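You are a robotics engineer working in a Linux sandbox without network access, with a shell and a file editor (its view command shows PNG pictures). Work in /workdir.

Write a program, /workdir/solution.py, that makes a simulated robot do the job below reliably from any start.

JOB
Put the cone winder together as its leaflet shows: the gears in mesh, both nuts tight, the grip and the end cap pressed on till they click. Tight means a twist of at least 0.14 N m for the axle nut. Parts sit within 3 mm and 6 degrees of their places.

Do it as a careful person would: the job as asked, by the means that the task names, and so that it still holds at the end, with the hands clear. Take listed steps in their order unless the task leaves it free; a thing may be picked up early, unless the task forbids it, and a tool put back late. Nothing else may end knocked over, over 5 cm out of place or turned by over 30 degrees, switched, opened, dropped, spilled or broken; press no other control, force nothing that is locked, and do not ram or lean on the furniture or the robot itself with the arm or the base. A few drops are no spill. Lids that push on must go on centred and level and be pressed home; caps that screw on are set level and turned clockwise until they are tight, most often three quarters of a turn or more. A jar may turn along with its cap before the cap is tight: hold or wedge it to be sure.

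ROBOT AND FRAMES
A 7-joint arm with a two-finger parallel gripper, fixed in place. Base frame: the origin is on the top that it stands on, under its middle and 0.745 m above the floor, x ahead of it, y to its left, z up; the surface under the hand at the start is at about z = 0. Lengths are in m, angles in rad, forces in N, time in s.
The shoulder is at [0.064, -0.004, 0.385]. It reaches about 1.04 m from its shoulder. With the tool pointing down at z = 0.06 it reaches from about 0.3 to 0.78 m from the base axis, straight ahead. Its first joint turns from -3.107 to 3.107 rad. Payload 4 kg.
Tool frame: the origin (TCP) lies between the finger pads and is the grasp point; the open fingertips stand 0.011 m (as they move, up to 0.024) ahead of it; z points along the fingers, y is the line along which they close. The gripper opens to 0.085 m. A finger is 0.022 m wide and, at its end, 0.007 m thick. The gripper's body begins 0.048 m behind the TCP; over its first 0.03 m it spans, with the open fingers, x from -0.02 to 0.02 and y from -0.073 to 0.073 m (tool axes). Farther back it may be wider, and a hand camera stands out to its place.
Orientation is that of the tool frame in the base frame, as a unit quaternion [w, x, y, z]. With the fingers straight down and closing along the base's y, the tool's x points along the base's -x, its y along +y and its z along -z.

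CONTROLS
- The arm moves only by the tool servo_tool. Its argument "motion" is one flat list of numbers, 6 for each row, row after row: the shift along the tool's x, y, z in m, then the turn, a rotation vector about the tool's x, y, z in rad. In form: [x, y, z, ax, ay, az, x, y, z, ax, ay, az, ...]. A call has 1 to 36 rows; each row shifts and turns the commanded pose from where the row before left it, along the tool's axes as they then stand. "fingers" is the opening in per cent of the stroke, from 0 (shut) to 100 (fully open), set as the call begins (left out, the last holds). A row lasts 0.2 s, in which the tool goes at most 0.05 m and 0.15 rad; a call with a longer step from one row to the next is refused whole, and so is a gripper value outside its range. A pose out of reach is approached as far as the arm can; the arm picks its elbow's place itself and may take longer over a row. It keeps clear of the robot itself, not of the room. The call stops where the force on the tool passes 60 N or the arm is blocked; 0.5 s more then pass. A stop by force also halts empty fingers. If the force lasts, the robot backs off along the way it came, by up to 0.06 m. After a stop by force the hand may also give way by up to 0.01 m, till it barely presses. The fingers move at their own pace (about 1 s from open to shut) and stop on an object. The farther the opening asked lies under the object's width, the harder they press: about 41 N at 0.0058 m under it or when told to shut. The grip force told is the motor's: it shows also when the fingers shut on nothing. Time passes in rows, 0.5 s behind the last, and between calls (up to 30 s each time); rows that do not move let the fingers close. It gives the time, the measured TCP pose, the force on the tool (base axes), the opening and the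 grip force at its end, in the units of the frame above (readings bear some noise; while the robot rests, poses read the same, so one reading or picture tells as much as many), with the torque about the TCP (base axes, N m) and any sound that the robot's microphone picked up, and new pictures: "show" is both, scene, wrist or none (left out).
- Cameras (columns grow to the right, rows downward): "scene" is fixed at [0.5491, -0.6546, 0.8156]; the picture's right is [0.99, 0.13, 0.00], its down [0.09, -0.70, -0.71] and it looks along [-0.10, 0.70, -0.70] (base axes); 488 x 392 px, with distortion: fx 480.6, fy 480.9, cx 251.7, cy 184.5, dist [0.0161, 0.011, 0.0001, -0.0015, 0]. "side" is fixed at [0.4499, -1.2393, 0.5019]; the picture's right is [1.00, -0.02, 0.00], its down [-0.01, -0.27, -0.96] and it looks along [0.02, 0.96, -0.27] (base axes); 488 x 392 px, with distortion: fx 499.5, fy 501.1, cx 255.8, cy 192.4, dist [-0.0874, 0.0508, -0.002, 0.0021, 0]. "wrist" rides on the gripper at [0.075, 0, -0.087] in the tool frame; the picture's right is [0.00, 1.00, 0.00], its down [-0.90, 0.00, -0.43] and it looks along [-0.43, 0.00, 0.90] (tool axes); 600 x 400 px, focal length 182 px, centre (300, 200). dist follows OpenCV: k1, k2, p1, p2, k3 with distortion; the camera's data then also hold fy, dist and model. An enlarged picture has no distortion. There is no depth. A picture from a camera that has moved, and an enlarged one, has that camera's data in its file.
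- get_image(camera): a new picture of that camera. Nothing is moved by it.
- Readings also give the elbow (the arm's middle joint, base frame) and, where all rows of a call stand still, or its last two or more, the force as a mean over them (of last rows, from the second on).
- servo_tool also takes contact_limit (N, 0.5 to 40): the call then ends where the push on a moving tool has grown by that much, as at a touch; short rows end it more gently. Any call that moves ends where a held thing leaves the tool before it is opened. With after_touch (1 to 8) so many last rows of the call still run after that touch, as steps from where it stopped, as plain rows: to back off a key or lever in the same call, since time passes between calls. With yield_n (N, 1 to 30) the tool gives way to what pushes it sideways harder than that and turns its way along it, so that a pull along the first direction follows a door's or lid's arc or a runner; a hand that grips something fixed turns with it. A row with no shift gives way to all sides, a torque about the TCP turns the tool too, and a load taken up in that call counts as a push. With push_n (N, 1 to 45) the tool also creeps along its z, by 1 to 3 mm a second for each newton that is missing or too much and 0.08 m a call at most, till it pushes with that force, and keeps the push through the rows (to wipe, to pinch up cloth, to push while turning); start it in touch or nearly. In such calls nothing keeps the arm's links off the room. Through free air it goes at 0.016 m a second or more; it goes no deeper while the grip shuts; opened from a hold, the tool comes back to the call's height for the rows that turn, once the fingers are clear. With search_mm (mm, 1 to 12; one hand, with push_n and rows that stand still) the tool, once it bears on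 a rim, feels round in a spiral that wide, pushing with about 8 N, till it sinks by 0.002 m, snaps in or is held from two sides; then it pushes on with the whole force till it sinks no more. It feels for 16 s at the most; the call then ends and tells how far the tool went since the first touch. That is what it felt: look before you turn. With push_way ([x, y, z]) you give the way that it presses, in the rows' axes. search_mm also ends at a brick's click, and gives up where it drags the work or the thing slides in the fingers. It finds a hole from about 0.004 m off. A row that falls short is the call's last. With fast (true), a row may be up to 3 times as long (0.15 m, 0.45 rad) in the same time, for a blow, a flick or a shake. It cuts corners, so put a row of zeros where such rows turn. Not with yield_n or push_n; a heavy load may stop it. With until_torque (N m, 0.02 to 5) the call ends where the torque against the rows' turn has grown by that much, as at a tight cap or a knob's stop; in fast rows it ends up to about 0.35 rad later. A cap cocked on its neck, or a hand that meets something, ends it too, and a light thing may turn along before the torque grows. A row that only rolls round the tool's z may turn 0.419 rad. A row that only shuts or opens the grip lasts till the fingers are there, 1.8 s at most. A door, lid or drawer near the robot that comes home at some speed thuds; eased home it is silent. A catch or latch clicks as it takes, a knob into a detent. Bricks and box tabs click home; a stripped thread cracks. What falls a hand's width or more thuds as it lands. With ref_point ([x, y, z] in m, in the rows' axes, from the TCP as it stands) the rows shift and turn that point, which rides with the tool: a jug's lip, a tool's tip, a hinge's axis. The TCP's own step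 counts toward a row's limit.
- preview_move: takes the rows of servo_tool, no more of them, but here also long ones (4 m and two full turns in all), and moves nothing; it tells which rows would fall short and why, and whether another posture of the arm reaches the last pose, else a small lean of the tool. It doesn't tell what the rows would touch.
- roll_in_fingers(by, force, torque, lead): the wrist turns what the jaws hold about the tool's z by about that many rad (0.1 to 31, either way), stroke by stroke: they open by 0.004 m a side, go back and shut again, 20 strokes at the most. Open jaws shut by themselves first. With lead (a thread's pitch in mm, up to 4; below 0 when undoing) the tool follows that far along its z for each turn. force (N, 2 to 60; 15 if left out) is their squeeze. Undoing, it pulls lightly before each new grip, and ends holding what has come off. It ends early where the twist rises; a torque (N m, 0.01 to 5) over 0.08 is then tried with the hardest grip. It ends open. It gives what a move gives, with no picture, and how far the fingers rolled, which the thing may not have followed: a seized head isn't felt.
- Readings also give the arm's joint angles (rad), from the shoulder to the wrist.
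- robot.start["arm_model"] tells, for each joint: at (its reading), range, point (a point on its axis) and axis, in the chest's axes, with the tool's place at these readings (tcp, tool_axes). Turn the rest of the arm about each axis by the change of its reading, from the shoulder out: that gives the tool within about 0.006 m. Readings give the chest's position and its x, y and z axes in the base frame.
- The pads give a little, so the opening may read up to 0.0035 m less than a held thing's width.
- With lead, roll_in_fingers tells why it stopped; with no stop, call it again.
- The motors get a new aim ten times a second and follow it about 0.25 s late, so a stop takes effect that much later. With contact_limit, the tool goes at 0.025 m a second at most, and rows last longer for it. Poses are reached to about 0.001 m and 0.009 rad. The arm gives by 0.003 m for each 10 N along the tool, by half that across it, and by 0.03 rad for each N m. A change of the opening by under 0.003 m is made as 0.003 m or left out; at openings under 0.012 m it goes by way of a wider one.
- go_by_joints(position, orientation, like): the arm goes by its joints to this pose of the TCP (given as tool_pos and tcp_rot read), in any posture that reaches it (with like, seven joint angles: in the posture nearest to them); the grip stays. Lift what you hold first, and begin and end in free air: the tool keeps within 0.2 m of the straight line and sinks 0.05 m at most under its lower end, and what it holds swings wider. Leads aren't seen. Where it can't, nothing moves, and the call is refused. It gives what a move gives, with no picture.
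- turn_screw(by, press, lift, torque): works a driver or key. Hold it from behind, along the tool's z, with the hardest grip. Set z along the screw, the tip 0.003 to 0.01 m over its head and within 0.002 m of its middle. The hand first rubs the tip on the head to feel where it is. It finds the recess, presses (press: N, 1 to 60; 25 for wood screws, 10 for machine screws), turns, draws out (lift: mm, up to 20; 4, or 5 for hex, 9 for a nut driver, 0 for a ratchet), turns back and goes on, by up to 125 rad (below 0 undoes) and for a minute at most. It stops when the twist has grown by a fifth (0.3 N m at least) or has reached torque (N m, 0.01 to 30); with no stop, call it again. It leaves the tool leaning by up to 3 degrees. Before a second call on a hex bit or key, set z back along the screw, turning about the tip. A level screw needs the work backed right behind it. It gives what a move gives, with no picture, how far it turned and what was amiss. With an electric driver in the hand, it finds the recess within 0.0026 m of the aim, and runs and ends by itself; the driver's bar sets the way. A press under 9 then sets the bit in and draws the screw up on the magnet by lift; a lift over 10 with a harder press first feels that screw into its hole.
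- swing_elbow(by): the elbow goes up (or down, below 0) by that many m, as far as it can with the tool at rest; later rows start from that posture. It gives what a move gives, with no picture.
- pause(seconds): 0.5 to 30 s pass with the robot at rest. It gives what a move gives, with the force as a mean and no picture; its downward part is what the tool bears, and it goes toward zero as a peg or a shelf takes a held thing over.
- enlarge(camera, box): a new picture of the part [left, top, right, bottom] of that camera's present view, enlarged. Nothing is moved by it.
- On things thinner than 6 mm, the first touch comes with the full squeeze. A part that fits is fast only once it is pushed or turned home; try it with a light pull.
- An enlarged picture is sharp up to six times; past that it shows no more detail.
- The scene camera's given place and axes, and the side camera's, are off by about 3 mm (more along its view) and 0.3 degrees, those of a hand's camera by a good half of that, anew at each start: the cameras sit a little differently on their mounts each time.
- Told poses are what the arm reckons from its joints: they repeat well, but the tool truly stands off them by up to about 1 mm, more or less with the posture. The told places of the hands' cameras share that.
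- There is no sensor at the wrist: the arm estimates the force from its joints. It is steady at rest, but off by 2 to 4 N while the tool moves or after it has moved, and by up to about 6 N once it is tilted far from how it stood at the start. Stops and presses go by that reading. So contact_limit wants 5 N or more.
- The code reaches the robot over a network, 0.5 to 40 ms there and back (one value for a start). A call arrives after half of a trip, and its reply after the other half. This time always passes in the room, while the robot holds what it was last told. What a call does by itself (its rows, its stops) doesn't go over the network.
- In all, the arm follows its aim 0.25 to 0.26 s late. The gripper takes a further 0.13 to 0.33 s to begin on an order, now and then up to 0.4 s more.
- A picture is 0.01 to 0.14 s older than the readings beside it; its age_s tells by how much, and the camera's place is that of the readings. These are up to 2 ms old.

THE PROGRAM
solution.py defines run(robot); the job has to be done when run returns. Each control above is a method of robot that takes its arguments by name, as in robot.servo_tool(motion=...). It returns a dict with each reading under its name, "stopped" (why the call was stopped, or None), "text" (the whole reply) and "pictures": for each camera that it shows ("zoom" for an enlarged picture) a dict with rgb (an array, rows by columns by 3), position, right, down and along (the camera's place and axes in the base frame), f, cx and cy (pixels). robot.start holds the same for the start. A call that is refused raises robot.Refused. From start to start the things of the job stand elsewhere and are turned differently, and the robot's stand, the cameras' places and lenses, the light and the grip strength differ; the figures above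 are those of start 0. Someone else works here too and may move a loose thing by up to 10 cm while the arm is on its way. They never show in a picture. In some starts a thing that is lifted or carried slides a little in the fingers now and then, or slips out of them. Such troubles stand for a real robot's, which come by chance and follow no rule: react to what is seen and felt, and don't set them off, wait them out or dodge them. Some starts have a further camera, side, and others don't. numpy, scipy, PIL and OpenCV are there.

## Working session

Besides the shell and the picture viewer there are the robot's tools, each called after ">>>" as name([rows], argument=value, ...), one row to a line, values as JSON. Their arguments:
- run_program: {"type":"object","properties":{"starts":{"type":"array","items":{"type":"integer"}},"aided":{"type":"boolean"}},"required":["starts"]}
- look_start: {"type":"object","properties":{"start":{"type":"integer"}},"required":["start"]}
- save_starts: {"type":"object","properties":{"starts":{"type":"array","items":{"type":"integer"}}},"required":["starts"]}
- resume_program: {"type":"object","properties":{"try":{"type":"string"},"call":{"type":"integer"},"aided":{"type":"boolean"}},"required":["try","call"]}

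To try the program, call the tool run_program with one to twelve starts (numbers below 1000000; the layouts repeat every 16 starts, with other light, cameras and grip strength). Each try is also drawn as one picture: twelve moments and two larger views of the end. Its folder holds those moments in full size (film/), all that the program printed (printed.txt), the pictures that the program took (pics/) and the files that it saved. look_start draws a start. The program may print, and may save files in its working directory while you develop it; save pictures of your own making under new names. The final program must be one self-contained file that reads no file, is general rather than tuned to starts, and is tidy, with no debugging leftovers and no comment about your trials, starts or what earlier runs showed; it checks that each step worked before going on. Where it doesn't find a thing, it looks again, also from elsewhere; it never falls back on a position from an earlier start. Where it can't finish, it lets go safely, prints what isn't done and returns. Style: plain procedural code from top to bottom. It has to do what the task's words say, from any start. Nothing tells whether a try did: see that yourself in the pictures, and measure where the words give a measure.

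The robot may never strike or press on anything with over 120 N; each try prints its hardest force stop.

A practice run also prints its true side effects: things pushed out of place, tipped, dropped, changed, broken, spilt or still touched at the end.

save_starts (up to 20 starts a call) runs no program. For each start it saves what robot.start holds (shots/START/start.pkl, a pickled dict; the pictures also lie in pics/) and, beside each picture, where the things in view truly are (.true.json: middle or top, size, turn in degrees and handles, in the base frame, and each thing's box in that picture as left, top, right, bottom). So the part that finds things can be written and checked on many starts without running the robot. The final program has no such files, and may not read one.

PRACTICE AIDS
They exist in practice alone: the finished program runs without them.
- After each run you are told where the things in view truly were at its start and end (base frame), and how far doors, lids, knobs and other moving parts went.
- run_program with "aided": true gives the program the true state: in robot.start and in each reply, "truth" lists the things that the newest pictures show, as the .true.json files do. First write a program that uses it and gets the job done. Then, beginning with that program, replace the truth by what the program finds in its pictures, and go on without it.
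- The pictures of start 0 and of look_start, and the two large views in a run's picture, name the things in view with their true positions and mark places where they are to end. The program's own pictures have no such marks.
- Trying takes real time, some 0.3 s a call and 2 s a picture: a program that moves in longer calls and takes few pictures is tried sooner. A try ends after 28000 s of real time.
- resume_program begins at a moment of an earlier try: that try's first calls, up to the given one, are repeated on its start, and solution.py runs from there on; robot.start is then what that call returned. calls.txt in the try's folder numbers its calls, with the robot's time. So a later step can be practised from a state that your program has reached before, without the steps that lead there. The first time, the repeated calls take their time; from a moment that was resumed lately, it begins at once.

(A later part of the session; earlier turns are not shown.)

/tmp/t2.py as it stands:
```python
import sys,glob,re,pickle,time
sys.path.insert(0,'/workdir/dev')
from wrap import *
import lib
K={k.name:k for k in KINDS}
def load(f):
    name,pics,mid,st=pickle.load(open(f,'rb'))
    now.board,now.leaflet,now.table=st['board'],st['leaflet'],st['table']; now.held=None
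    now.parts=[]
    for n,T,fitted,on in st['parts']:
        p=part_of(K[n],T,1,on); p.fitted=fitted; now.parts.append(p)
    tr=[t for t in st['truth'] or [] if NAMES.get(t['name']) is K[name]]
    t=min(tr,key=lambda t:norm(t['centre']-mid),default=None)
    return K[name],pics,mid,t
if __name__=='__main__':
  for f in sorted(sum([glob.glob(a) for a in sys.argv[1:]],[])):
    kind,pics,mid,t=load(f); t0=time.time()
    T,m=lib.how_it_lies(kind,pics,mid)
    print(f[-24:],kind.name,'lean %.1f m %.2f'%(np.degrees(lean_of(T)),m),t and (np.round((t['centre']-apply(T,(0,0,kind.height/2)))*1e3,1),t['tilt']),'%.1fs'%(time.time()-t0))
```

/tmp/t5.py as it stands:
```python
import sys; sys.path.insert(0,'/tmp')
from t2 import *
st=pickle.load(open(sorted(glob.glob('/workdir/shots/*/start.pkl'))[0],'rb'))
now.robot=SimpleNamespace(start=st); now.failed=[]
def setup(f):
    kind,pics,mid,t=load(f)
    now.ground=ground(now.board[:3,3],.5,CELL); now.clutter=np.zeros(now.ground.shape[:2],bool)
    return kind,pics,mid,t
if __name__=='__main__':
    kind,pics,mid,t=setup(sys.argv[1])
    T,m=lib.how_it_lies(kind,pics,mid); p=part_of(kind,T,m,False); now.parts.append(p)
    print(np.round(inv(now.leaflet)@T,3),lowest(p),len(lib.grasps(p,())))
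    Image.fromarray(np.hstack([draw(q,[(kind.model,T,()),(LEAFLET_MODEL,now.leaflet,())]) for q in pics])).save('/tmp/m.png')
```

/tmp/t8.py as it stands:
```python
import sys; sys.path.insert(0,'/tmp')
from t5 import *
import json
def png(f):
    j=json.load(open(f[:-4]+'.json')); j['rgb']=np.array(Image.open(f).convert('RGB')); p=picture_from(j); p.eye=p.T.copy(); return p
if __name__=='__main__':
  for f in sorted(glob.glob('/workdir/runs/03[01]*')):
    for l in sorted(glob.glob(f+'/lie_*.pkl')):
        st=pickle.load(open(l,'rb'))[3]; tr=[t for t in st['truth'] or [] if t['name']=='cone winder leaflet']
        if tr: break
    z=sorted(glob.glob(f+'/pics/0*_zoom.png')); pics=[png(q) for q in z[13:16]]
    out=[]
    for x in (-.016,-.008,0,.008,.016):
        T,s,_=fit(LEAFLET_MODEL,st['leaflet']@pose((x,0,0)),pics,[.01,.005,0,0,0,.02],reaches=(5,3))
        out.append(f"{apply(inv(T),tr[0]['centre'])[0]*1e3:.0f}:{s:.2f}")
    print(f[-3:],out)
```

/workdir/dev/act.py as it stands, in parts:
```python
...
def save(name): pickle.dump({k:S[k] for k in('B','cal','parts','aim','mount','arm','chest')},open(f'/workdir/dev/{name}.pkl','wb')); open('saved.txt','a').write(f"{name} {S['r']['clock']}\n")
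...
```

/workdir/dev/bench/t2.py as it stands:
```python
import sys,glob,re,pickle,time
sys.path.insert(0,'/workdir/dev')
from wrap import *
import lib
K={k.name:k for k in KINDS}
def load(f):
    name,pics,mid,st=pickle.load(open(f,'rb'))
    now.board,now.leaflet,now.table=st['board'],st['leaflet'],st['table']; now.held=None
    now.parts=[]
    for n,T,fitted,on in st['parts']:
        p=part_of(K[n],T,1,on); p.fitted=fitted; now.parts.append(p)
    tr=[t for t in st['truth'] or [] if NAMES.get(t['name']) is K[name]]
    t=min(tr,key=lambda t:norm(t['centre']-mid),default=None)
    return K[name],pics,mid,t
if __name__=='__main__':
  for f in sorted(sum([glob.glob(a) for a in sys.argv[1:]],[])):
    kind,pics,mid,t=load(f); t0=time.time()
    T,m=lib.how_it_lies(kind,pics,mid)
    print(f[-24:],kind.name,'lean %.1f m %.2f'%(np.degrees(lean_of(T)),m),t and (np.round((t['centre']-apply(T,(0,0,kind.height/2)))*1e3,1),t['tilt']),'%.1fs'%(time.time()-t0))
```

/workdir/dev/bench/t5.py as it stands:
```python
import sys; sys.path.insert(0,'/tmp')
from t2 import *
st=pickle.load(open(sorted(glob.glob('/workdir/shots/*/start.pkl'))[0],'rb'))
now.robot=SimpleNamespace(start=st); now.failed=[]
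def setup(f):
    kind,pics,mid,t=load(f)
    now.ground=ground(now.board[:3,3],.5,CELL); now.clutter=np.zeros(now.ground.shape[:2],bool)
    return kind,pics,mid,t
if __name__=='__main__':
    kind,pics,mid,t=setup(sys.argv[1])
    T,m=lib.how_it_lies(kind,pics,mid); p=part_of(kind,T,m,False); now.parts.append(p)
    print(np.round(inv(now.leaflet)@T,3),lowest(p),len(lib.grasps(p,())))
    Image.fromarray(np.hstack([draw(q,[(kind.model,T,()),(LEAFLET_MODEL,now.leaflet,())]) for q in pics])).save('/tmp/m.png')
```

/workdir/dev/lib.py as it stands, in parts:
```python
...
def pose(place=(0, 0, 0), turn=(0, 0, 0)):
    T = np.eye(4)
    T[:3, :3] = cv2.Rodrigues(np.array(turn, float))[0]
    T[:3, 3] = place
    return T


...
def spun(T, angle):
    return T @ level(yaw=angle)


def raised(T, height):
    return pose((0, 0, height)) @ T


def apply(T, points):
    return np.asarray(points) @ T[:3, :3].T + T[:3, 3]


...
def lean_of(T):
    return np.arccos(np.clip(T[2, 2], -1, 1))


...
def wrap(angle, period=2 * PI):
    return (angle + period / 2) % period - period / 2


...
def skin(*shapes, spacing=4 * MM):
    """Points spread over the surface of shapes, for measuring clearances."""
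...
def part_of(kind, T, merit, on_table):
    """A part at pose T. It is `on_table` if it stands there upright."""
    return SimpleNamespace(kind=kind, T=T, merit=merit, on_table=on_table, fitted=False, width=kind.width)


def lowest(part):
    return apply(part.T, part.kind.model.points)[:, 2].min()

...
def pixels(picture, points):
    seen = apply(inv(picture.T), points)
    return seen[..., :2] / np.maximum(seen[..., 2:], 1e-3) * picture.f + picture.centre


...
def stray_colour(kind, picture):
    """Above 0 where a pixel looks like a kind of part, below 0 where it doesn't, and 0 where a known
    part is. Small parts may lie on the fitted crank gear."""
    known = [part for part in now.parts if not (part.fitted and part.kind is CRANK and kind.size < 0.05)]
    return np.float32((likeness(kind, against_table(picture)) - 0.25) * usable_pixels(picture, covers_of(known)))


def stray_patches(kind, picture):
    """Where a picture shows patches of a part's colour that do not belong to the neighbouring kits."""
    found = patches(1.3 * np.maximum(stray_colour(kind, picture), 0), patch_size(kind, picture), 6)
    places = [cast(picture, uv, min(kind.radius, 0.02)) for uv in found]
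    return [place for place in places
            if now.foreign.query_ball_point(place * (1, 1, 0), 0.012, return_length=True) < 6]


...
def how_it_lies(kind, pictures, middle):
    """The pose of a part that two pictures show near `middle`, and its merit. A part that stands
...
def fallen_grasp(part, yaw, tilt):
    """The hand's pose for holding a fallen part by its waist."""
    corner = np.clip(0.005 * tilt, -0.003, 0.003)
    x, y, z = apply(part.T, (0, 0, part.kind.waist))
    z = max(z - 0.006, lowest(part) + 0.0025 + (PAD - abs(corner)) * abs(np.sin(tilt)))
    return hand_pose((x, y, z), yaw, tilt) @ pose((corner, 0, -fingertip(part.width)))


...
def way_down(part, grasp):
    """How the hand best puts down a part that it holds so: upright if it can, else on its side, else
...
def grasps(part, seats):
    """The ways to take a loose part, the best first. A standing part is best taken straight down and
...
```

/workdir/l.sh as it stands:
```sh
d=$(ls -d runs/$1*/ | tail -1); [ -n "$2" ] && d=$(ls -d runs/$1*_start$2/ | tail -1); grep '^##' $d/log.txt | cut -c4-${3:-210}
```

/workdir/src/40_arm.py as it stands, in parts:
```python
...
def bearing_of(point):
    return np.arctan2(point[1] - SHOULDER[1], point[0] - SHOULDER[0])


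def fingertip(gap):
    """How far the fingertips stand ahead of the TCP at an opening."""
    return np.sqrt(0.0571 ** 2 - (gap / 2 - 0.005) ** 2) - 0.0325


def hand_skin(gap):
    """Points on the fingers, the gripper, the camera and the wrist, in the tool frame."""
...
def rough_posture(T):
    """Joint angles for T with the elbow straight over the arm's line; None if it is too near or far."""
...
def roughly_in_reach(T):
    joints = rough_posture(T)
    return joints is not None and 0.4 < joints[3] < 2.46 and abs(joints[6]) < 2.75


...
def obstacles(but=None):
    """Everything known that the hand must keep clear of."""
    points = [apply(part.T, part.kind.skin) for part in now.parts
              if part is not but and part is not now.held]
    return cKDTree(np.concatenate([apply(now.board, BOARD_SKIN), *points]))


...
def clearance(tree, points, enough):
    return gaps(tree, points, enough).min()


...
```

```bash
cd /workdir && ls runs/031_start157/pics | head -70 | tr '\n' ' '; sed -n '/^8[0-9] /,/^105 /p' runs/031_start157/log.txt | cut -c1-110 | head -50
```

```text
000_scene.json 000_scene.png 000_side.json 000_side.png 000_wrist.json 000_wrist.png 001_zoom.json 001_zoom.png 006_zoom.json 006_zoom.png 010_wrist.json 010_wrist.png 011_zoom.json 011_zoom.png 012_zoom.json 012_zoom.png 016_wrist.json 016_wrist.png 017_zoom.json 017_zoom.png 018_zoom.json 018_zoom.png 023_wrist.json 023_wrist.png 024_zoom.json 024_zoom.png 025_zoom.json 025_zoom.png 029_wrist.json 029_wrist.png 030_zoom.json 030_zoom.png 031_zoom.json 031_zoom.png 036_zoom.json 036_zoom.png 039_zoom.json 039_zoom.png 043_zoom.json 043_zoom.png 046_zoom.json 046_zoom.png 050_zoom.json 050_zoom.png 053_zoom.json 053_zoom.png 058_zoom.json 058_zoom.png 059_zoom.json 059_zoom.png 068_zoom.json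 068_zoom.png 074_zoom.json 074_zoom.png 076_zoom.json 076_zoom.png 077_zoom.json 077_zoom.png 085_zoom.json 085_zoom.png 090_zoom.json 090_zoom.png 091_zoom.json 091_zoom.png 099_zoom.json 099_zoom.png 105_scene.json 105_scene.png 110_zoom.json 110_zoom.png 80 servo_tool {'motion': 5} t: 125.9 | p: [0.2538, 0.4163, 0.0462] | F: [-1.2, -0.3, 0.6] | gap: 0.0352 | grip
81 servo_tool {'motion': 6, 'contact_limit': 10} t: 127.6 | p: [0.2541, 0.417, 0.0272] | F: [-2.0, -0.3, 1.5] 
82 servo_tool {'motion': 1, 'fingers': 15.294117647058824} t: 129.4 | p: [0.2541, 0.4169, 0.0272] | F: [-1.9, 
83 enlarge {'camera': 'wrist'} 
## 83 129 measure_held -> True score 0.72 grasp [0.2, -0.1, 27.2] d [-0.4, -0.2, -0.0] [0.0, -0.6, -0.0] TRUE-
84 servo_tool {'motion': 5} t: 131.0 | p: [0.2543, 0.4165, 0.0776] | F: [-0.4, -0.5, -0.5] | gap: 0.02 | grip:
## 84 131 pick_up collar [60] -> True
85 servo_tool {'motion': 4} t: 132.5 | p: [0.2548, 0.4165, 0.1603] | F: [-1.1, -0.3, -1.0] | gap: 0.02 | grip:
86 go_by_joints {} t: 138.5 | p: [0.3356, 0.3321, 0.1598] | F: [-2.1, 1.2, -0.1] | gap: 0.02 | grip: 26.2 | q:
87 servo_tool {'motion': 3, 'fingers': 37.64705882352941} t: 140.0 | p: [0.3356, 0.332, 0.1598] | F: [-2.1, 1.
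## 87 140 mislay collar -> None
## LOST 87 collar T[335.6, 332.0, 159.8] yaw -164.9 lean 179.5 board [-49.1, 11.6, 159.8]
88 get_image {'camera': 'scene'} 
## DROPPED collar [-49.0, 12.0, 133.0] to ([-49.0, 13.0, 23.0], 0)
89 servo_tool {'motion': 2} t: 141.0 | p: [0.3354, 0.3315, 0.1899] | F: [-0.8, -0.3, -1.1] | gap: 0.032 | grip
90 servo_tool {'motion': 6} t: 142.8 | p: [0.3355, 0.331, 0.3203] | F: [-0.2, 0.6, -0.4] | gap: 0.032 | grip: 
91 go_by_joints {} t: 145.2 | p: [0.3105, 0.3013, 0.3205] | F: [0.1, 0.8, 1.0] | gap: 0.032 | grip: 0.1 | q: [
92 servo_tool {'motion': 2} t: 146.1 | p: [0.3104, 0.3013, 0.3204] | F: [0.0, 0.7, 1.0] | gap: 0.032 | grip: 0
93 enlarge {'camera': 'wrist'} 
REFUSED go_by_joints {} it found no way there; nothing moved
94 servo_tool {'motion': 10} t: 148.8 | p: [0.0671, 0.4119, 0.32] | F: [0.2, -1.1, 0.5] | gap: 0.032 | grip: 0
95 servo_tool {'motion': 2} t: 149.7 | p: [0.0675, 0.4117, 0.3203] | F: [0.2, -1.2, 0.5] | gap: 0.032 | grip: 
96 enlarge {'camera': 'wrist'} 
97 enlarge {'camera': 'wrist'} 
REFUSED go_by_joints {} it found no way there; nothing moved
98 servo_tool {'motion': 25} t: 155.4 | p: [-0.0447, 0.3984, 0.3198] | F: [1.3, -0.3, 0.2] | gap: 0.032 | grip
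99 servo_tool {'motion': 2} t: 156.3 | p: [-0.0444, 0.3985, 0.3197] | F: [1.3, -0.3, 0.3] | gap: 0.032 | grip:
100 enlarge {'camera': 'wrist'} 
REFUSED go_by_joints {} it found no way there; nothing moved
101 servo_tool {'motion': 13} t: 159.6 | p: [0.0095, 0.4193, 0.3199] | F: [-1.7, -0.4, -0.4] | gap: 0.032 | gr
102 servo_tool {'motion': 2} t: 160.5 | p: [0.0095, 0.4192, 0.3198] | F: [-1.7, -0.1, -0.3] | gap: 0.032 | gri
103 enlarge {'camera': 'wrist'} 
104 enlarge {'camera': 'wrist'} 
## 104 160 how_it_lies collar [2] [5.8, 394.0, 38.8] -> ('T[22.1, 377.3, 22.4] yaw 87.9 lean 99.9', 0.6154) lo
## 104 160 inspect collar [12.0, 399.4, 10.0] -> None no
105 go_by_joints {} t: 167.4 | p: [0.3327, 0.3811, 0.3205] | F: [-2.0, -0.7, 1.3] | gap: 0.032 | grip: 0.0 | q
```

```bash
cd /workdir && ls runs/031_start157/pics | wc -l; cat > /tmp/t10.py <<'EOF'
import sys; sys.path.insert(0,'/tmp')
from t8 import *
d=sys.argv[1]; kind,pics,mid,t=setup(glob.glob(f'/workdir/runs/{d}/lie_{sys.argv[2]}.pkl')[0])
now.foreign=cKDTree([(0,0,0)])
st=pickle.load(open(f'/workdir/runs/{d}/lie_{sys.argv[2]}.pkl','rb'))[3]
ims=[]
for n in sys.argv[3:]:
    p=png(f'/workdir/runs/{d}/pics/{n}_zoom.png')
    c=lib.stray_colour(kind,p); pl=lib.stray_patches(kind,p)
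    im=p.rgb.copy()
    for i,q in enumerate(pl):
        u=pixels(p,q); cv2.circle(im,(int(u[0]),int(u[1])),12,(255,0,0),1); cv2.putText(im,str(i),(int(u[0])+12,int(u[1])),0,.5,(255,0,0))
    ims.append(np.hstack([im,np.uint8(np.clip((c+.25)*255,0,255))[...,None].repeat(3,2)]))
Image.fromarray(np.vstack(ims)).save('/tmp/m.png')
EOF
python3 /tmp/t10.py 031_start157 007 110
```

```text
488
```

View /tmp/m.png

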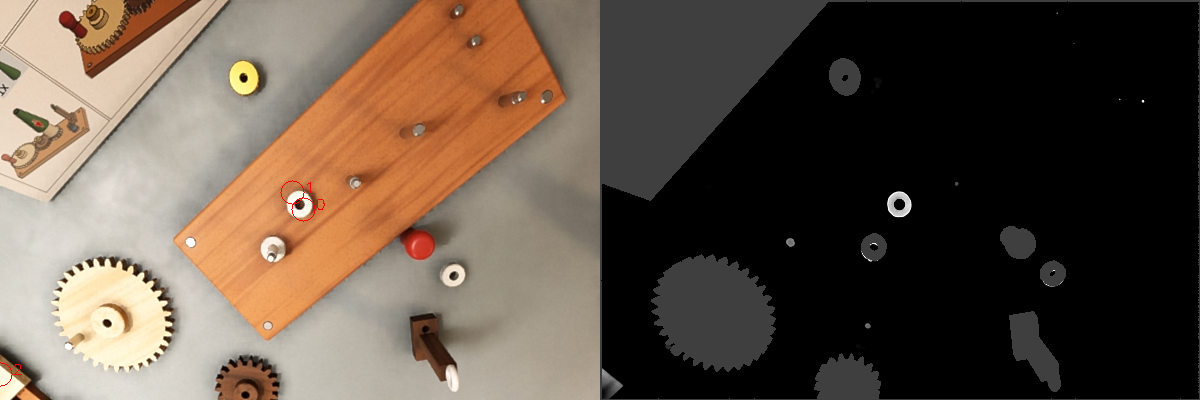

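```bash
cd /workdir && for s in 148; do python3 st.py 031_start$s 400 | sed 's/REFUSED go_by_joints {} it found no way there; nothing moved; /R;/g' | cut -c1-3500; done; grep -h 'STEP' runs/031_start148/log.txt
```

```text
031_start148 59:LOST; 
  DROPPED collar [-143, 110, 134] to ([-169, 143, 11], 55); 76:lies(collar) lean 94.7 m 0.49 [21.0, 97.1, -27.5] tilt 55 #3; 76:inspect(collar)=no; 87:stopped: the force on the tool passed its lim; 91:stopped: the force on the tool passed its lim; 92:stopped: the arm was blocked (hand on somethi; 96:stopped: the force on the tool passed its lim; 98:stopped: the force on the tool passed its lim; 102:stopped: the force on the tool passed its lim; 102:inspect(collar)=no; 107:stopped: the arm was blocked (hand on somethi; 111:stopped: the force on the tool passed its lim; 112:stopped: the arm was blocked (hand on somethi; 117:stopped in row 2: the arm was blocked (hand o; 120:stopped in row 2: the force on the tool passe; 125:stopped in row 2: the arm was blocked (hand o; 125:inspect(collar)=no; 126:stopped: the force on the tool passed its lim; 134:stopped: the force on the tool passed its lim; 138:stopped: the force on the tool passed its lim; 140:stopped: the arm was blocked; the commanded p; 144:stopped: the force on the tool passed its lim; 146:stopped: the force on the tool passed its lim; 151:stopped in row 2: the arm was blocked (hand o; 151:inspect(collar)=no; 162:stopped: the force on the tool passed its lim; 166:stopped: the force on the tool passed its lim; 167:stopped: the arm was blocked (hand on somethi; 171:stopped: the force on the tool passed its lim; 174:stopped in row 2: the arm was blocked (hand o; 179:stopped in row 2: the arm was blocked (hand o; 179:inspect(collar)=no; 180:stopped: the arm was blocked (hand on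 somethi; 186:stopped: the force on the tool passed its lim; 190:stopped: the force on the tool passed its lim; 191:stopped: the arm was blocked (hand on somethi; 195:stopped: the force on the tool passed its lim; 197:stopped: the force on the tool passed its lim; 201:stopped: the arm was blocked (hand on somethi; 201:inspect(collar)=no; 202:stopped: the force on the tool passed its lim; 208:stopped: the force on the tool passed its lim; 212:stopped: the force on the tool passed its lim; 213:stopped: the arm was blocked (hand on somethi; 220:stopped: the force on the tool passed its lim; 226:stopped in row 2: the arm was blocked (hand o; 226:inspect(collar)=no; 244:lies(collar) lean 53.7 m 1.03 [-0.9, 0.5, 1.0] tilt 55 #4; 250:go_over(collar)=F; 250:pick_up(collar)=F; 256:go_over(collar)=F; 256:pick_up(collar)=F; 261:go_over(collar)=F; 261:pick_up(collar)=F; 287:set_down; 287:make_room; 299:lies(nut) lean 0.0 m 1.29 [-0.2, 0.2, -0.2] tilt 0 #12; 312:held(collar) 0.69 (-0.1, -0.7, -2.3) (-0.0, -0.3, -0.0); 326:set_down; 339:lies(collar) lean 0.0 m 1.30 [-0.7, -0.3, -0.4] tilt 0 #17; 364:search(collar); 380:LOST; 393:lies(collar) lean 0.0 m 1.40 [-0.3, 0.3, -0.1] tilt 0 #25; 408:LOST; 
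  DROPPED collar [9, 100, 134] to ([9, 100, 5], 0); 422:lies(collar) lean 180.0 m 1.39 [-0.2, 0.4, -0.1] tilt 0 #28; 447:search(collar); 465:LOST; 478:lies(collar) lean 91.1 m 1.39 [-0.1, 0.0, -0.2] tilt 90 #36; 503:set_down; 515:lies(collar) lean 93.4 m 1.27 [0.2, -0.4, 0.0] tilt 90 #41; 527:held(collar) 0.66 (0.1, 0.1, 0.5) (-0.0, 3.6, 0.0); 540:set_down; 552:lies(collar) lean 90.2 m 1.22 [-0.7, -0.5, 0.2] tilt 90 #46; 577:set_down; 589:lies(collar) lean 93.4 m 1.26 [0.0, 0.2, 0.3] tilt 90 #51; 601:held(collar) 0.59 (0.1, -0.2, 0.0) (-0.0, 4.0, 0.0); 614:set_down; 626:lies(collar) lean 93.6 m 1.22 [-0.1, -0.7, -0.3] tilt 90 #56; 638:held(collar) 0.59 (0.1, -0.1, 0.5) (-0.0, 3.0, -0.0); 651:set_down; 663:lies(collar) lean 90.3 m 1.23 [0.0, -0.4, -0.4] tilt 90 #61; 688:set_down; 700:lies(collar) lean 92.5 m 1.24 [0.1, -0.3, -0.2] tilt 90 #66; 712:held(collar) 0.65 (0.1, 0.1, 0.5) (0.0, 2.7, 0.0); 725:set_down; 737:lies(collar) lean 90.7 m 1.25 [-0.2, -0.3, 0.7] tilt 90 #71; 762:set_down; 774:lies(collar) lean 90.1 m 1.17 [0.0, 0.2, -0.4] tilt 90 #76; 799:set_down; 811:lies(collar) lean 93.8 m 1.23 [-0.3, -0.2, -0.0] tilt 90 #81; 823:held(collar) 0.6 (0.1, -0.1, 1.1) (-0.0, 3.6, -0.0); 836:set_down; 848:lies(collar) lean 94.0 m 1.22 [-0.0, -0.7, 0.1] tilt 90 #86; 860:held(collar) 0.61 (0.1, 0.1, 0.6) (-0.0, 4.6, -0.0); 873:set_down; 885:lies(collar) lean 90.3 m 1.21 [-0.6, 0.3, 0.1] tilt 90 #91; 910:set_down; 922:lies(collar) lean 90.0 m 1.23 [0.0, 0.3, -0.7] tilt 90 #96; 947:set_down; 959:lies(collar) lean 94.4 m 1.21 [-0.1, 0.0, -0.2] tilt 90 #101; 971:held(collar) 0.59 (0.1, -0.2, 1.0) (0.0, 5.4, 0.0); 984:set_down; 996:lies(collar) lean 90.7 m 1.24 [-0.1, -0.1, 0.6] tilt 90 #106; 1021:set_down; 1033:lies(collar) lean 89.1 m 1.22 [-0.2, -0.4, 0.8] tilt 90 #111; 1053:held(collar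) 0.67 (0.0, 0.2, -2.3) (-0.0, 0.1, 0.0); 1058:set_down; 1073:lies(collar) lean 94.5 m 0.65 [-118.3, -84.3, -8.8] tilt 90 #116; 1073:inspect(collar)=no; 1087:lies(collar) lean 72.7 m 0.55 [-220.8, -34.2, 17.3] tilt 90 #117; 1087:inspect(collar)=no; 1095:lies(collar) lean 90.7 m 1.13 [-0.7, -0.3, -0.1] tilt 90 #118; 1120:set_down; 1132:lies(collar) lean 93.6 m 1.20 [-0.1, -0.2, 0.1] tilt 90 #123; 1144:held(collar) 0.63 (0.1, -0.1, 0.9) (-0.0, 3.8, -0.0); 1157:set_down; 1169:lies(collar) lean 89.5 m 1.23 [-0.5, -0.1, -0.1] tilt 90 #128; 1194:set_down; 1206:lies(collar) lean 93.6 m 1.22 [0.3, -0.4, 0.0] tilt 90 #133; 1218:held(collar) 0.62 (0.1, 0.1, 0.4) (-0.0, 3.7, -0.0); 1231:set_down; 1243:lies(collar) lean 93.6 m 1.23 [-0.2, 0.2, 0.1] tilt 90 #138; 1255:held(collar) 0.6 (0.1, -0.1, 0.7) (-0.0, 4.1, 0.0); 1268:set_down; 1280:lies(collar) lean 93.4 m 1.25 [0.1, 0.2, -0.2] tilt 90 #143; 1292:held(collar) 0.58 (0.1, -0.1, 0.8) (0.0, 3.6, 0.0); 1305:set_down; 1317:lies(collar) lean 89.9 m 1.21 [-0.4, 0.2, -0.0] tilt 90 #148; 1342:set_down
## STEP 0 done collar on axle 1 True 323
## STEP 0 done collar on axle 2 True 83
## STEP 0 done collar on axle 3 True 892
```

```bash
cd /workdir && ./l.sh 031 148 230 | awk '$1>=440 && $1<=580'
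```

```text
441 934 pin_shift collar on axle 2 [528.9, -76.0, 64.3] -> T[0.1, -0.0, -0.0] yaw -0.0 lean 0.0
442 934 measure_held -> True score 0.65 grasp [-0.4, -0.2, 26.5] d [0.2, 0.2, -0.3] [0.0, 0.7, 0.0] TRUE-d [0.6, 0.4, 0.6] yaw -45.0 tilt 2 dbg 31
446 938 measure_held -> True score 0.62 grasp [-0.3, -0.0, 26.7] d [0.1, 0.1, 0.1] [-0.0, 0.2, -0.0] TRUE-d [0.5, 0.3, 0.4] yaw -45.0 tilt 1 dbg 32
447 944 lower_on collar on axle 2 -> True left -0.4
450 947 measure_on_pin collar T[528.9, -76.0, 18.0] yaw -45.0 lean 0.0 -> True score 0.69 [0.1, -0.2, 1.6] -12.3 TRUE-d [-1.0, 0.2, -1.6] yaw -45.0 tilt 0 dbg 33
450 947 find collar -> collar T[529.0, -76.2, 19.6] yaw -57.3 lean 0.0
450 947 find collar -> collar T[495.5, -335.6, 0.0] yaw -0.0 lean 0.0
455 952 measure_loose collar -> True T[496.0, -335.3, -0.0] yaw -0.0 lean 0.0 TRUE-d [-0.0, 0.3, 0.0] yaw 117.0 tilt 0 dbg 34
458 955 go_over [599] collar -> T[496.0, -335.3, 26.9] yaw 144.0 lean 180.0
462 960 measure_held -> True score 0.71 grasp [-0.9, -0.1, 26.6] d [-0.4, -0.1, -0.0] [-0.0, -1.3, 0.0] TRUE-d [0.1, -0.1, 0.0] yaw 117.0 tilt 0 dbg 35
463 961 pick_up collar [60] -> True
465 964 mislay collar -> None
478 984 how_it_lies collar [2] [530.4, -239.7, 15.1] -> ('T[526.9, -236.2, 10.3] yaw -34.3 lean 91.1', 1.393) low 0.1 TRUE-d [-0.1, 0.0, -0.2] yaw 56.0 tilt 90 dbg 36
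478 984 inspect collar [530.5, -239.6, 10.0] -> None added
478 984 find collar -> collar T[526.9, -236.2, 10.2] yaw -34.3 lean 91.1
483 995 measure_loose collar -> True T[527.0, -236.5, 10.2] yaw -34.3 lean 91.1 TRUE-d [-0.2, 0.3, -0.1] yaw 56.0 tilt 90 dbg 37
486 998 go_over [121] collar -> T[531.2, -239.3, 28.4] yaw 145.8 lean 180.0
490 1003 measure_held -> True score 0.66 grasp [-5.3, 0.1, 18.3] d [0.0, 0.1, -0.1] [0.0, 1.4, -0.0] TRUE-d [0.0, 0.7, -0.3] yaw 56.0 tilt 90 dbg 38
491 1004 pick_up collar [60] -> True
492 1004 measure_held -> True score 0.67 grasp [-5.4, 0.1, 17.8] d [-0.0, -0.1, -0.5] [-0.0, -0.1, -0.0] TRUE-d [-0.6, 0.4, -1.5] yaw 56.0 tilt 90 dbg 39
496 1009 go_over [347] collar -> T[500.4, -307.1, 27.8] yaw 143.9 lean 179.9
498 1009 measure_held -> True score 0.66 grasp [-5.5, -0.2, 17.5] d [-0.1, -0.2, -0.3] [0.0, -0.0, -0.0] TRUE-d [-0.5, 0.5, -0.8] yaw 54.0 tilt 90 dbg 40
503 1016 mislay collar -> None
503 1016 set_down -> None
515 1036 how_it_lies collar [2] [499.4, -307.6, 13.3] -> ('T[495.7, -303.8, 10.2] yaw -35.1 lean 93.4', 1.2722) low -0.2 TRUE-d [0.2, -0.4, 0.0] yaw 54.0 tilt 90 dbg 41
515 1036 inspect collar [498.3, -307.6, 10.0] -> None added
515 1036 find collar -> collar T[495.7, -303.8, 10.5] yaw -35.1 lean 93.4
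520 1047 measure_loose collar -> True T[495.5, -304.0, 10.5] yaw -35.1 lean 93.4 TRUE-d [0.4, -0.1, -0.2] yaw 54.0 tilt 90 dbg 42
523 1050 go_over [168] collar -> T[499.6, -306.9, 28.6] yaw 144.8 lean 180.0
527 1055 measure_held -> True score 0.66 grasp [-5.0, 0.1, 17.8] d [0.1, 0.1, 0.5] [-0.0, 3.6, 0.0] TRUE-d [0.4, 0.0, 0.0] yaw 54.0 tilt 90 dbg 43
528 1056 pick_up collar [60] -> True
529 1056 measure_held -> True score 0.64 grasp [-4.9, 0.1, 17.7] d [0.0, -0.1, -0.1] [-0.0, -0.0, -0.0] TRUE-d [0.1, -0.0, -0.4] yaw 54.0 tilt 90 dbg 44
533 1060 go_over [347] collar -> T[495.1, -306.8, 27.7] yaw 144.0 lean 179.7
535 1060 measure_held -> True score 0.64 grasp [-4.8, -0.1, 17.9] d [0.1, -0.1, 0.2] [-0.0, 0.2, -0.0] TRUE-d [0.3, 0.2, -0.1] yaw 53.0 tilt 90 dbg 45
540 1067 mislay collar -> None
540 1067 set_down -> None
552 1086 how_it_lies collar [2] [493.3, -307.3, 14.9] -> ('T[498.7, -309.5, 9.9] yaw 142.6 lean 90.2', 1.22) low -0.2 TRUE-d [-0.7, -0.5, 0.2] yaw 54.0 tilt 90 dbg 46
552 1086 inspect collar [493.5, -307.4, 10.0] -> None added
552 1086 find collar -> collar T[498.7, -309.5, 10.0] yaw 142.6 lean 90.2
557 1098 measure_loose collar -> True T[498.5, -309.5, 10.0] yaw 142.6 lean 90.2 TRUE-d [-0.5, -0.5, -0.0] yaw 54.0 tilt 90 dbg 47
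560 1100 go_over [165] collar -> T[494.5, -306.5, 28.4] yaw 142.6 lean 180.0
564 1105 measure_held -> True score 0.67 grasp [5.4, -0.1, 17.7] d [0.0, -0.1, -0.3] [0.0, 0.2, 0.0] TRUE-d [-0.6, 0.5, -0.3] yaw 52.0 tilt 90 dbg 48
565 1107 pick_up collar [60] -> True
566 1107 measure_held -> True score 0.66 grasp [5.4, -0.1, 17.4] d [-0.0, 0.0, -0.2] [0.0, -0.2, -0.0] TRUE-d [0.1, 0.6, -0.5] yaw 52.0 tilt 90 dbg 49
570 1110 go_over [349] collar -> T[497.9, -305.4, 27.5] yaw 144.0 lean 179.9
572 1110 measure_held -> True score 0.64 grasp [5.4, -0.2, 18.1] d [0.0, -0.1, 0.7] [-0.0, 0.2, 0.0] TRUE-d [-0.2, -0.5, -0.6] yaw 53.0 tilt 90 dbg 50
577 1118 mislay collar -> None
577 1118 set_down -> None
```

```bash
cd /workdir && cat > /tmp/t11.py <<'EOF'
import sys; sys.path.insert(0,'/tmp')
from t5 import *
now.board=pose((.5,0,0)); now.leaflet=pose((0,10,0)); now.parts=[]; now.held=None
for kind in KINDS:
  for lean in ((PI/2,PI) if kind not in (COLLAR,ROLLER) else (PI/2,)):
    T=pose((.5,0,0),(0,lean,0)); p=part_of(kind,T,1,False); p.T=raised(T,-lowest(p))
    w=kind.skin[np.abs(kind.skin[:,2]-kind.waist)<.012]; p.width=2*norm(w[:,:2],axis=1).max()
    out=[]
    for yaw in (0,PI):
      for tilt in sorted(TILTS):
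        G=fallen_grasp(p,yaw,tilt); grasp=inv(G)@p.T; body=hand_skin(p.width+OPEN_BY)
        if apply(G,body)[:,2].min()<.001: continue
        square=spun(grasp,np.arctan2(-grasp[1,0],grasp[1,1]))
        for want in ((0,) if lean<2 else (PI/2,-PI/2)):
            H=pose(turn=(0,want,0))@inv(square)
            foot,finger=apply(H@grasp,kind.skin)[:,2].min(),apply(H,body)[:,2].min()-.002
            a=np.arctan2(H[2,0],-H[2,2])
            if -.9<a<1.3: out.append(f"{tilt}>{a:.2f}:{(foot-finger)*1e3:.0f}/{(fingertip(p.width)-apply(grasp,(0,0,kind.waist))[2])*1e3:.0f}")
    print(kind.name,round(np.degrees(lean)),' '.join(out))
EOF
python3 /tmp/t11.py
```

```text
crank gear 90 -0.7>0.87:-19/5 -0.55>1.02:-8/5 -0.4>1.17:6/6 0.7>-0.87:10/5 0.85>-0.72:-9/4 1.0>-0.57:-25/3
crank gear 180 -0.7>0.87:-54/5 -0.55>1.02:-43/5 -0.4>1.17:-29/6 0.7>-0.87:-26/5 0.85>-0.72:-44/4 1.0>-0.57:-61/3 -0.7>0.87:-54/5 -0.55>1.02:-43/5 -0.4>1.17:-29/6 0.7>-0.87:-26/5 0.85>-0.72:-44/4 1.0>-0.57:-61/3
cone 90 -0.7>0.87:-70/5 -0.55>1.02:-69/5 -0.4>1.17:-68/6 0.7>-0.87:-70/5 0.85>-0.72:-72/4 1.0>-0.57:-74/3
cone 180 -0.7>0.87:-12/5 -0.55>1.02:-11/5 -0.4>1.17:-10/6 0.7>-0.87:-12/5 0.85>-0.72:-14/4 1.0>-0.57:-16/3 -0.7>0.87:-12/5 -0.55>1.02:-11/5 -0.4>1.17:-10/6 0.7>-0.87:-12/5 0.85>-0.72:-14/4 1.0>-0.57:-16/3
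spindle 90 -0.7>0.87:-51/5 -0.55>1.02:-49/5 -0.4>1.17:-48/6 0.7>-0.87:-51/5 0.85>-0.72:-52/4 1.0>-0.57:-54/3
spindle 180 -0.7>0.87:-16/5 -0.55>1.02:-15/5 -0.4>1.17:-13/6 0.7>-0.87:-16/5 0.85>-0.72:-18/4 1.0>-0.57:-19/3 -0.7>0.87:-16/5 -0.55>1.02:-15/5 -0.4>1.17:-13/6 0.7>-0.87:-16/5 0.85>-0.72:-18/4 1.0>-0.57:-19/3
idler gear 90 -0.7>0.87:-2/5 -0.55>1.02:-1/5 -0.4>1.17:4/6 0.7>-0.87:3/5 0.85>-0.72:-4/4 1.0>-0.57:-6/3
idler gear 180 -0.7>0.87:-22/3 -0.55>1.02:-20/4 -0.4>1.17:-15/6 0.7>-0.87:-17/3 0.85>-0.72:-24/2 1.0>-0.57:-26/1 -0.7>0.87:-22/3 -0.55>1.02:-20/4 -0.4>1.17:-15/6 0.7>-0.87:-17/3 0.85>-0.72:-24/2 1.0>-0.57:-26/1
yarn guide 90 -0.7>0.87:-46/2 -0.55>1.02:-45/3 -0.4>1.17:-44/5 0.7>-0.87:-46/2 0.85>-0.72:-48/2 1.0>-0.57:-49/1
yarn guide 180 -0.7>0.87:1/5 -0.55>1.02:2/5 -0.4>1.17:3/6 0.7>-0.87:1/5 0.85>-0.72:-0/4 1.0>-0.57:-2/3 -0.7>0.87:1/5 -0.55>1.02:2/5 -0.4>1.17:3/6 0.7>-0.87:1/5 0.85>-0.72:-0/4 1.0>-0.57:-2/3
grip 90 -0.7>0.87:-25/3 -0.55>1.02:-24/4 -0.4>1.17:-23/5 0.7>-0.87:-25/3 0.85>-0.72:-27/2 1.0>-0.57:-28/1
grip 180 -0.7>0.87:1/3 -0.55>1.02:2/4 -0.4>1.17:3/5 0.7>-0.87:1/3 0.85>-0.72:-1/2 1.0>-0.57:-3/1 -0.7>0.87:1/3 -0.55>1.02:2/4 -0.4>1.17:3/5 0.7>-0.87:1/3 0.85>-0.72:-1/2 1.0>-0.57:-3/1
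roller 90 -0.7>0.87:-0/4 -0.55>1.02:1/5 -0.4>1.17:2/6 0.7>-0.87:-0/4 0.85>-0.72:-2/3 1.0>-0.57:-4/2
nut 90 -0.7>0.87:3/3 -0.55>1.02:5/4 -0.4>1.17:5/5 0.7>-0.87:3/3 0.85>-0.72:2/2 1.0>-0.57:0/1
nut 180 -0.7>0.87:1/-2 -0.55>1.02:2/-2 -0.4>1.17:3/-1 0.7>-0.87:1/-2 0.85>-0.72:-1/-3 1.0>-0.57:-2/-3 -0.7>0.87:1/-2 -0.55>1.02:2/-2 -0.4>1.17:3/-1 0.7>-0.87:1/-2 0.85>-0.72:-1/-3 1.0>-0.57:-2/-3
collar 90 -0.7>0.87:7/2 -0.55>1.02:8/3 -0.4>1.17:9/4 0.7>-0.87:7/2 0.85>-0.72:5/1 1.0>-0.57:4/0
end cap 90 -0.7>0.87:6/1 -0.55>1.02:7/2 -0.4>1.17:8/3 0.7>-0.87:6/1 0.85>-0.72:5/0 1.0>-0.57:3/-0
end cap 180 -0.7>0.87:3/-1 -0.55>1.02:4/-0 -0.4>1.17:5/0 0.7>-0.87:3/-1 0.85>-0.72:2/-1 1.0>-0.57:-0/-1 -0.7>0.87:3/-1 -0.55>1.02:4/-0 -0.4>1.17:5/0 0.7>-0.87:3/-1 0.85>-0.72:2/-1 1.0>-0.57:-0/-1
```

```bash
cd /workdir && cat > /tmp/t12.py <<'EOF'
import sys; sys.path.insert(0,'/tmp')
from t5 import *
for f in sys.argv[1:]:
    kind,pics,mid,t=setup(f)
    T,m=lib.how_it_lies(kind,pics,mid); p=part_of(kind,T,m,False); p.T=raised(T,-lowest(p)); now.parts.append(p)
    w=kind.skin[np.abs(kind.skin[:,2]-kind.waist)<.012]; p.width=2*norm(w[:,:2],axis=1).max()
    tree=obstacles(); body=hand_skin(p.width+OPEN_BY)
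    print(f[-11:],np.round(apply(inv(now.board),p.T[:3,3])*1e3), np.degrees(lean_of(p.T)))
    along=np.arctan2(T[1,2],T[0,2])
    for yaw in (along,along+PI):
      for tilt in sorted(TILTS):
        G=fallen_grasp(p,yaw,tilt); P=apply(G,body); c,H=way_down(p,inv(G)@p.T)
        if roughly_in_reach(G): print(' ',round(np.degrees(wrap(yaw-bearing_of(T[:3,3])))),tilt,roughly_in_reach(raised(G,.19-G[2,3])),'room',round(clearance(tree,P,.02)*1e3,1),'z',round(P[:,2].min()*1e3,1),'cost',round(c,2),np.round(rough_posture(G),2)[[3,5,6]])
    g=lib.grasps(p,())
    print([ (round(PI-lean_of(G),2),round(way_down(p,inv(G)@p.T)[0],1)) for G in g[:5]])
EOF
python3 /tmp/t12.py runs/031_start148/lie_036.pkl runs/031_start148/lie_046.pkl
```

```text
lie_036.pkl [ 104. -115.   10.] 91.1317366324559
  -7 -0.55 True room 7.1 z 3.4 cost 1.57 [ 0.58  1.66 -0.1 ]
  -7 -0.4 True room 7.2 z 3.5 cost 1.57 [ 0.93  1.33 -0.1 ]
  -7 -0.25 True room 7.5 z 3.5 cost 1.57 [ 1.19  1.03 -0.11]
  -7 0 True room 7.9 z 5.1 cost 1.57 [ 1.55  0.57 -0.13]
  -7 0.25 True room 2.3 z 3.5 cost 1.57 [ 1.85  0.09 -0.15]
  -7 0.4 True room 2.0 z 3.5 cost 1.57 [ 2.   -0.22 -0.17]
  -7 0.55 True room 0.4 z 3.4 cost 1.57 [ 2.12 -0.54 -0.19]
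  -7 0.7 True room 0.9 z 3.3 cost 1.57 [ 2.22 -0.87 -0.21]
  -7 0.85 True room 0.7 z 3.2 cost 1.57 [ 2.28 -1.21 -0.24]
  -7 1.0 False room 1.9 z 3.1 cost 1.57 [ 2.29 -1.52 -0.27]
[(np.float64(0.0), 1.6), (np.float64(0.0), 1.6), (np.float64(0.25), 1.6), (np.float64(0.4), 1.6), (np.float64(0.0), 1.6)]
lie_046.pkl [ 136. -187.   10.] 90.15926020936028
  -2 -0.55 True room 7.3 z 3.4 cost 1.57 [ 0.53  1.69 -0.03]
  -2 -0.4 True room 7.2 z 3.5 cost 1.57 [ 0.9   1.34 -0.03]
  -2 -0.25 True room 7.4 z 3.5 cost 1.57 [ 1.17  1.05 -0.03]
  -2 0 True room 7.9 z 5.1 cost 1.57 [ 1.54  0.58 -0.04]
  -2 0.25 True room 7.4 z 3.5 cost 1.57 [ 1.84  0.09 -0.05]
  -2 0.4 True room 7.2 z 3.5 cost 1.57 [ 1.99 -0.22 -0.05]
  -2 0.55 True room 5.1 z 3.4 cost 1.57 [ 2.12 -0.54 -0.06]
  -2 0.7 True room 1.2 z 3.3 cost 0 [ 2.22 -0.88 -0.07]
  -2 0.85 True room 0.9 z 3.2 cost 0 [ 2.28 -1.22 -0.07]
  -2 1.0 False room 1.1 z 3.1 cost 0 [ 2.29 -1.53 -0.08]
[(np.float64(0.0), 1.6), (np.float64(0.0), 1.6), (np.float64(0.25), 1.6), (np.float64(0.25), 1.6), (np.float64(0.4), 1.6)]
```

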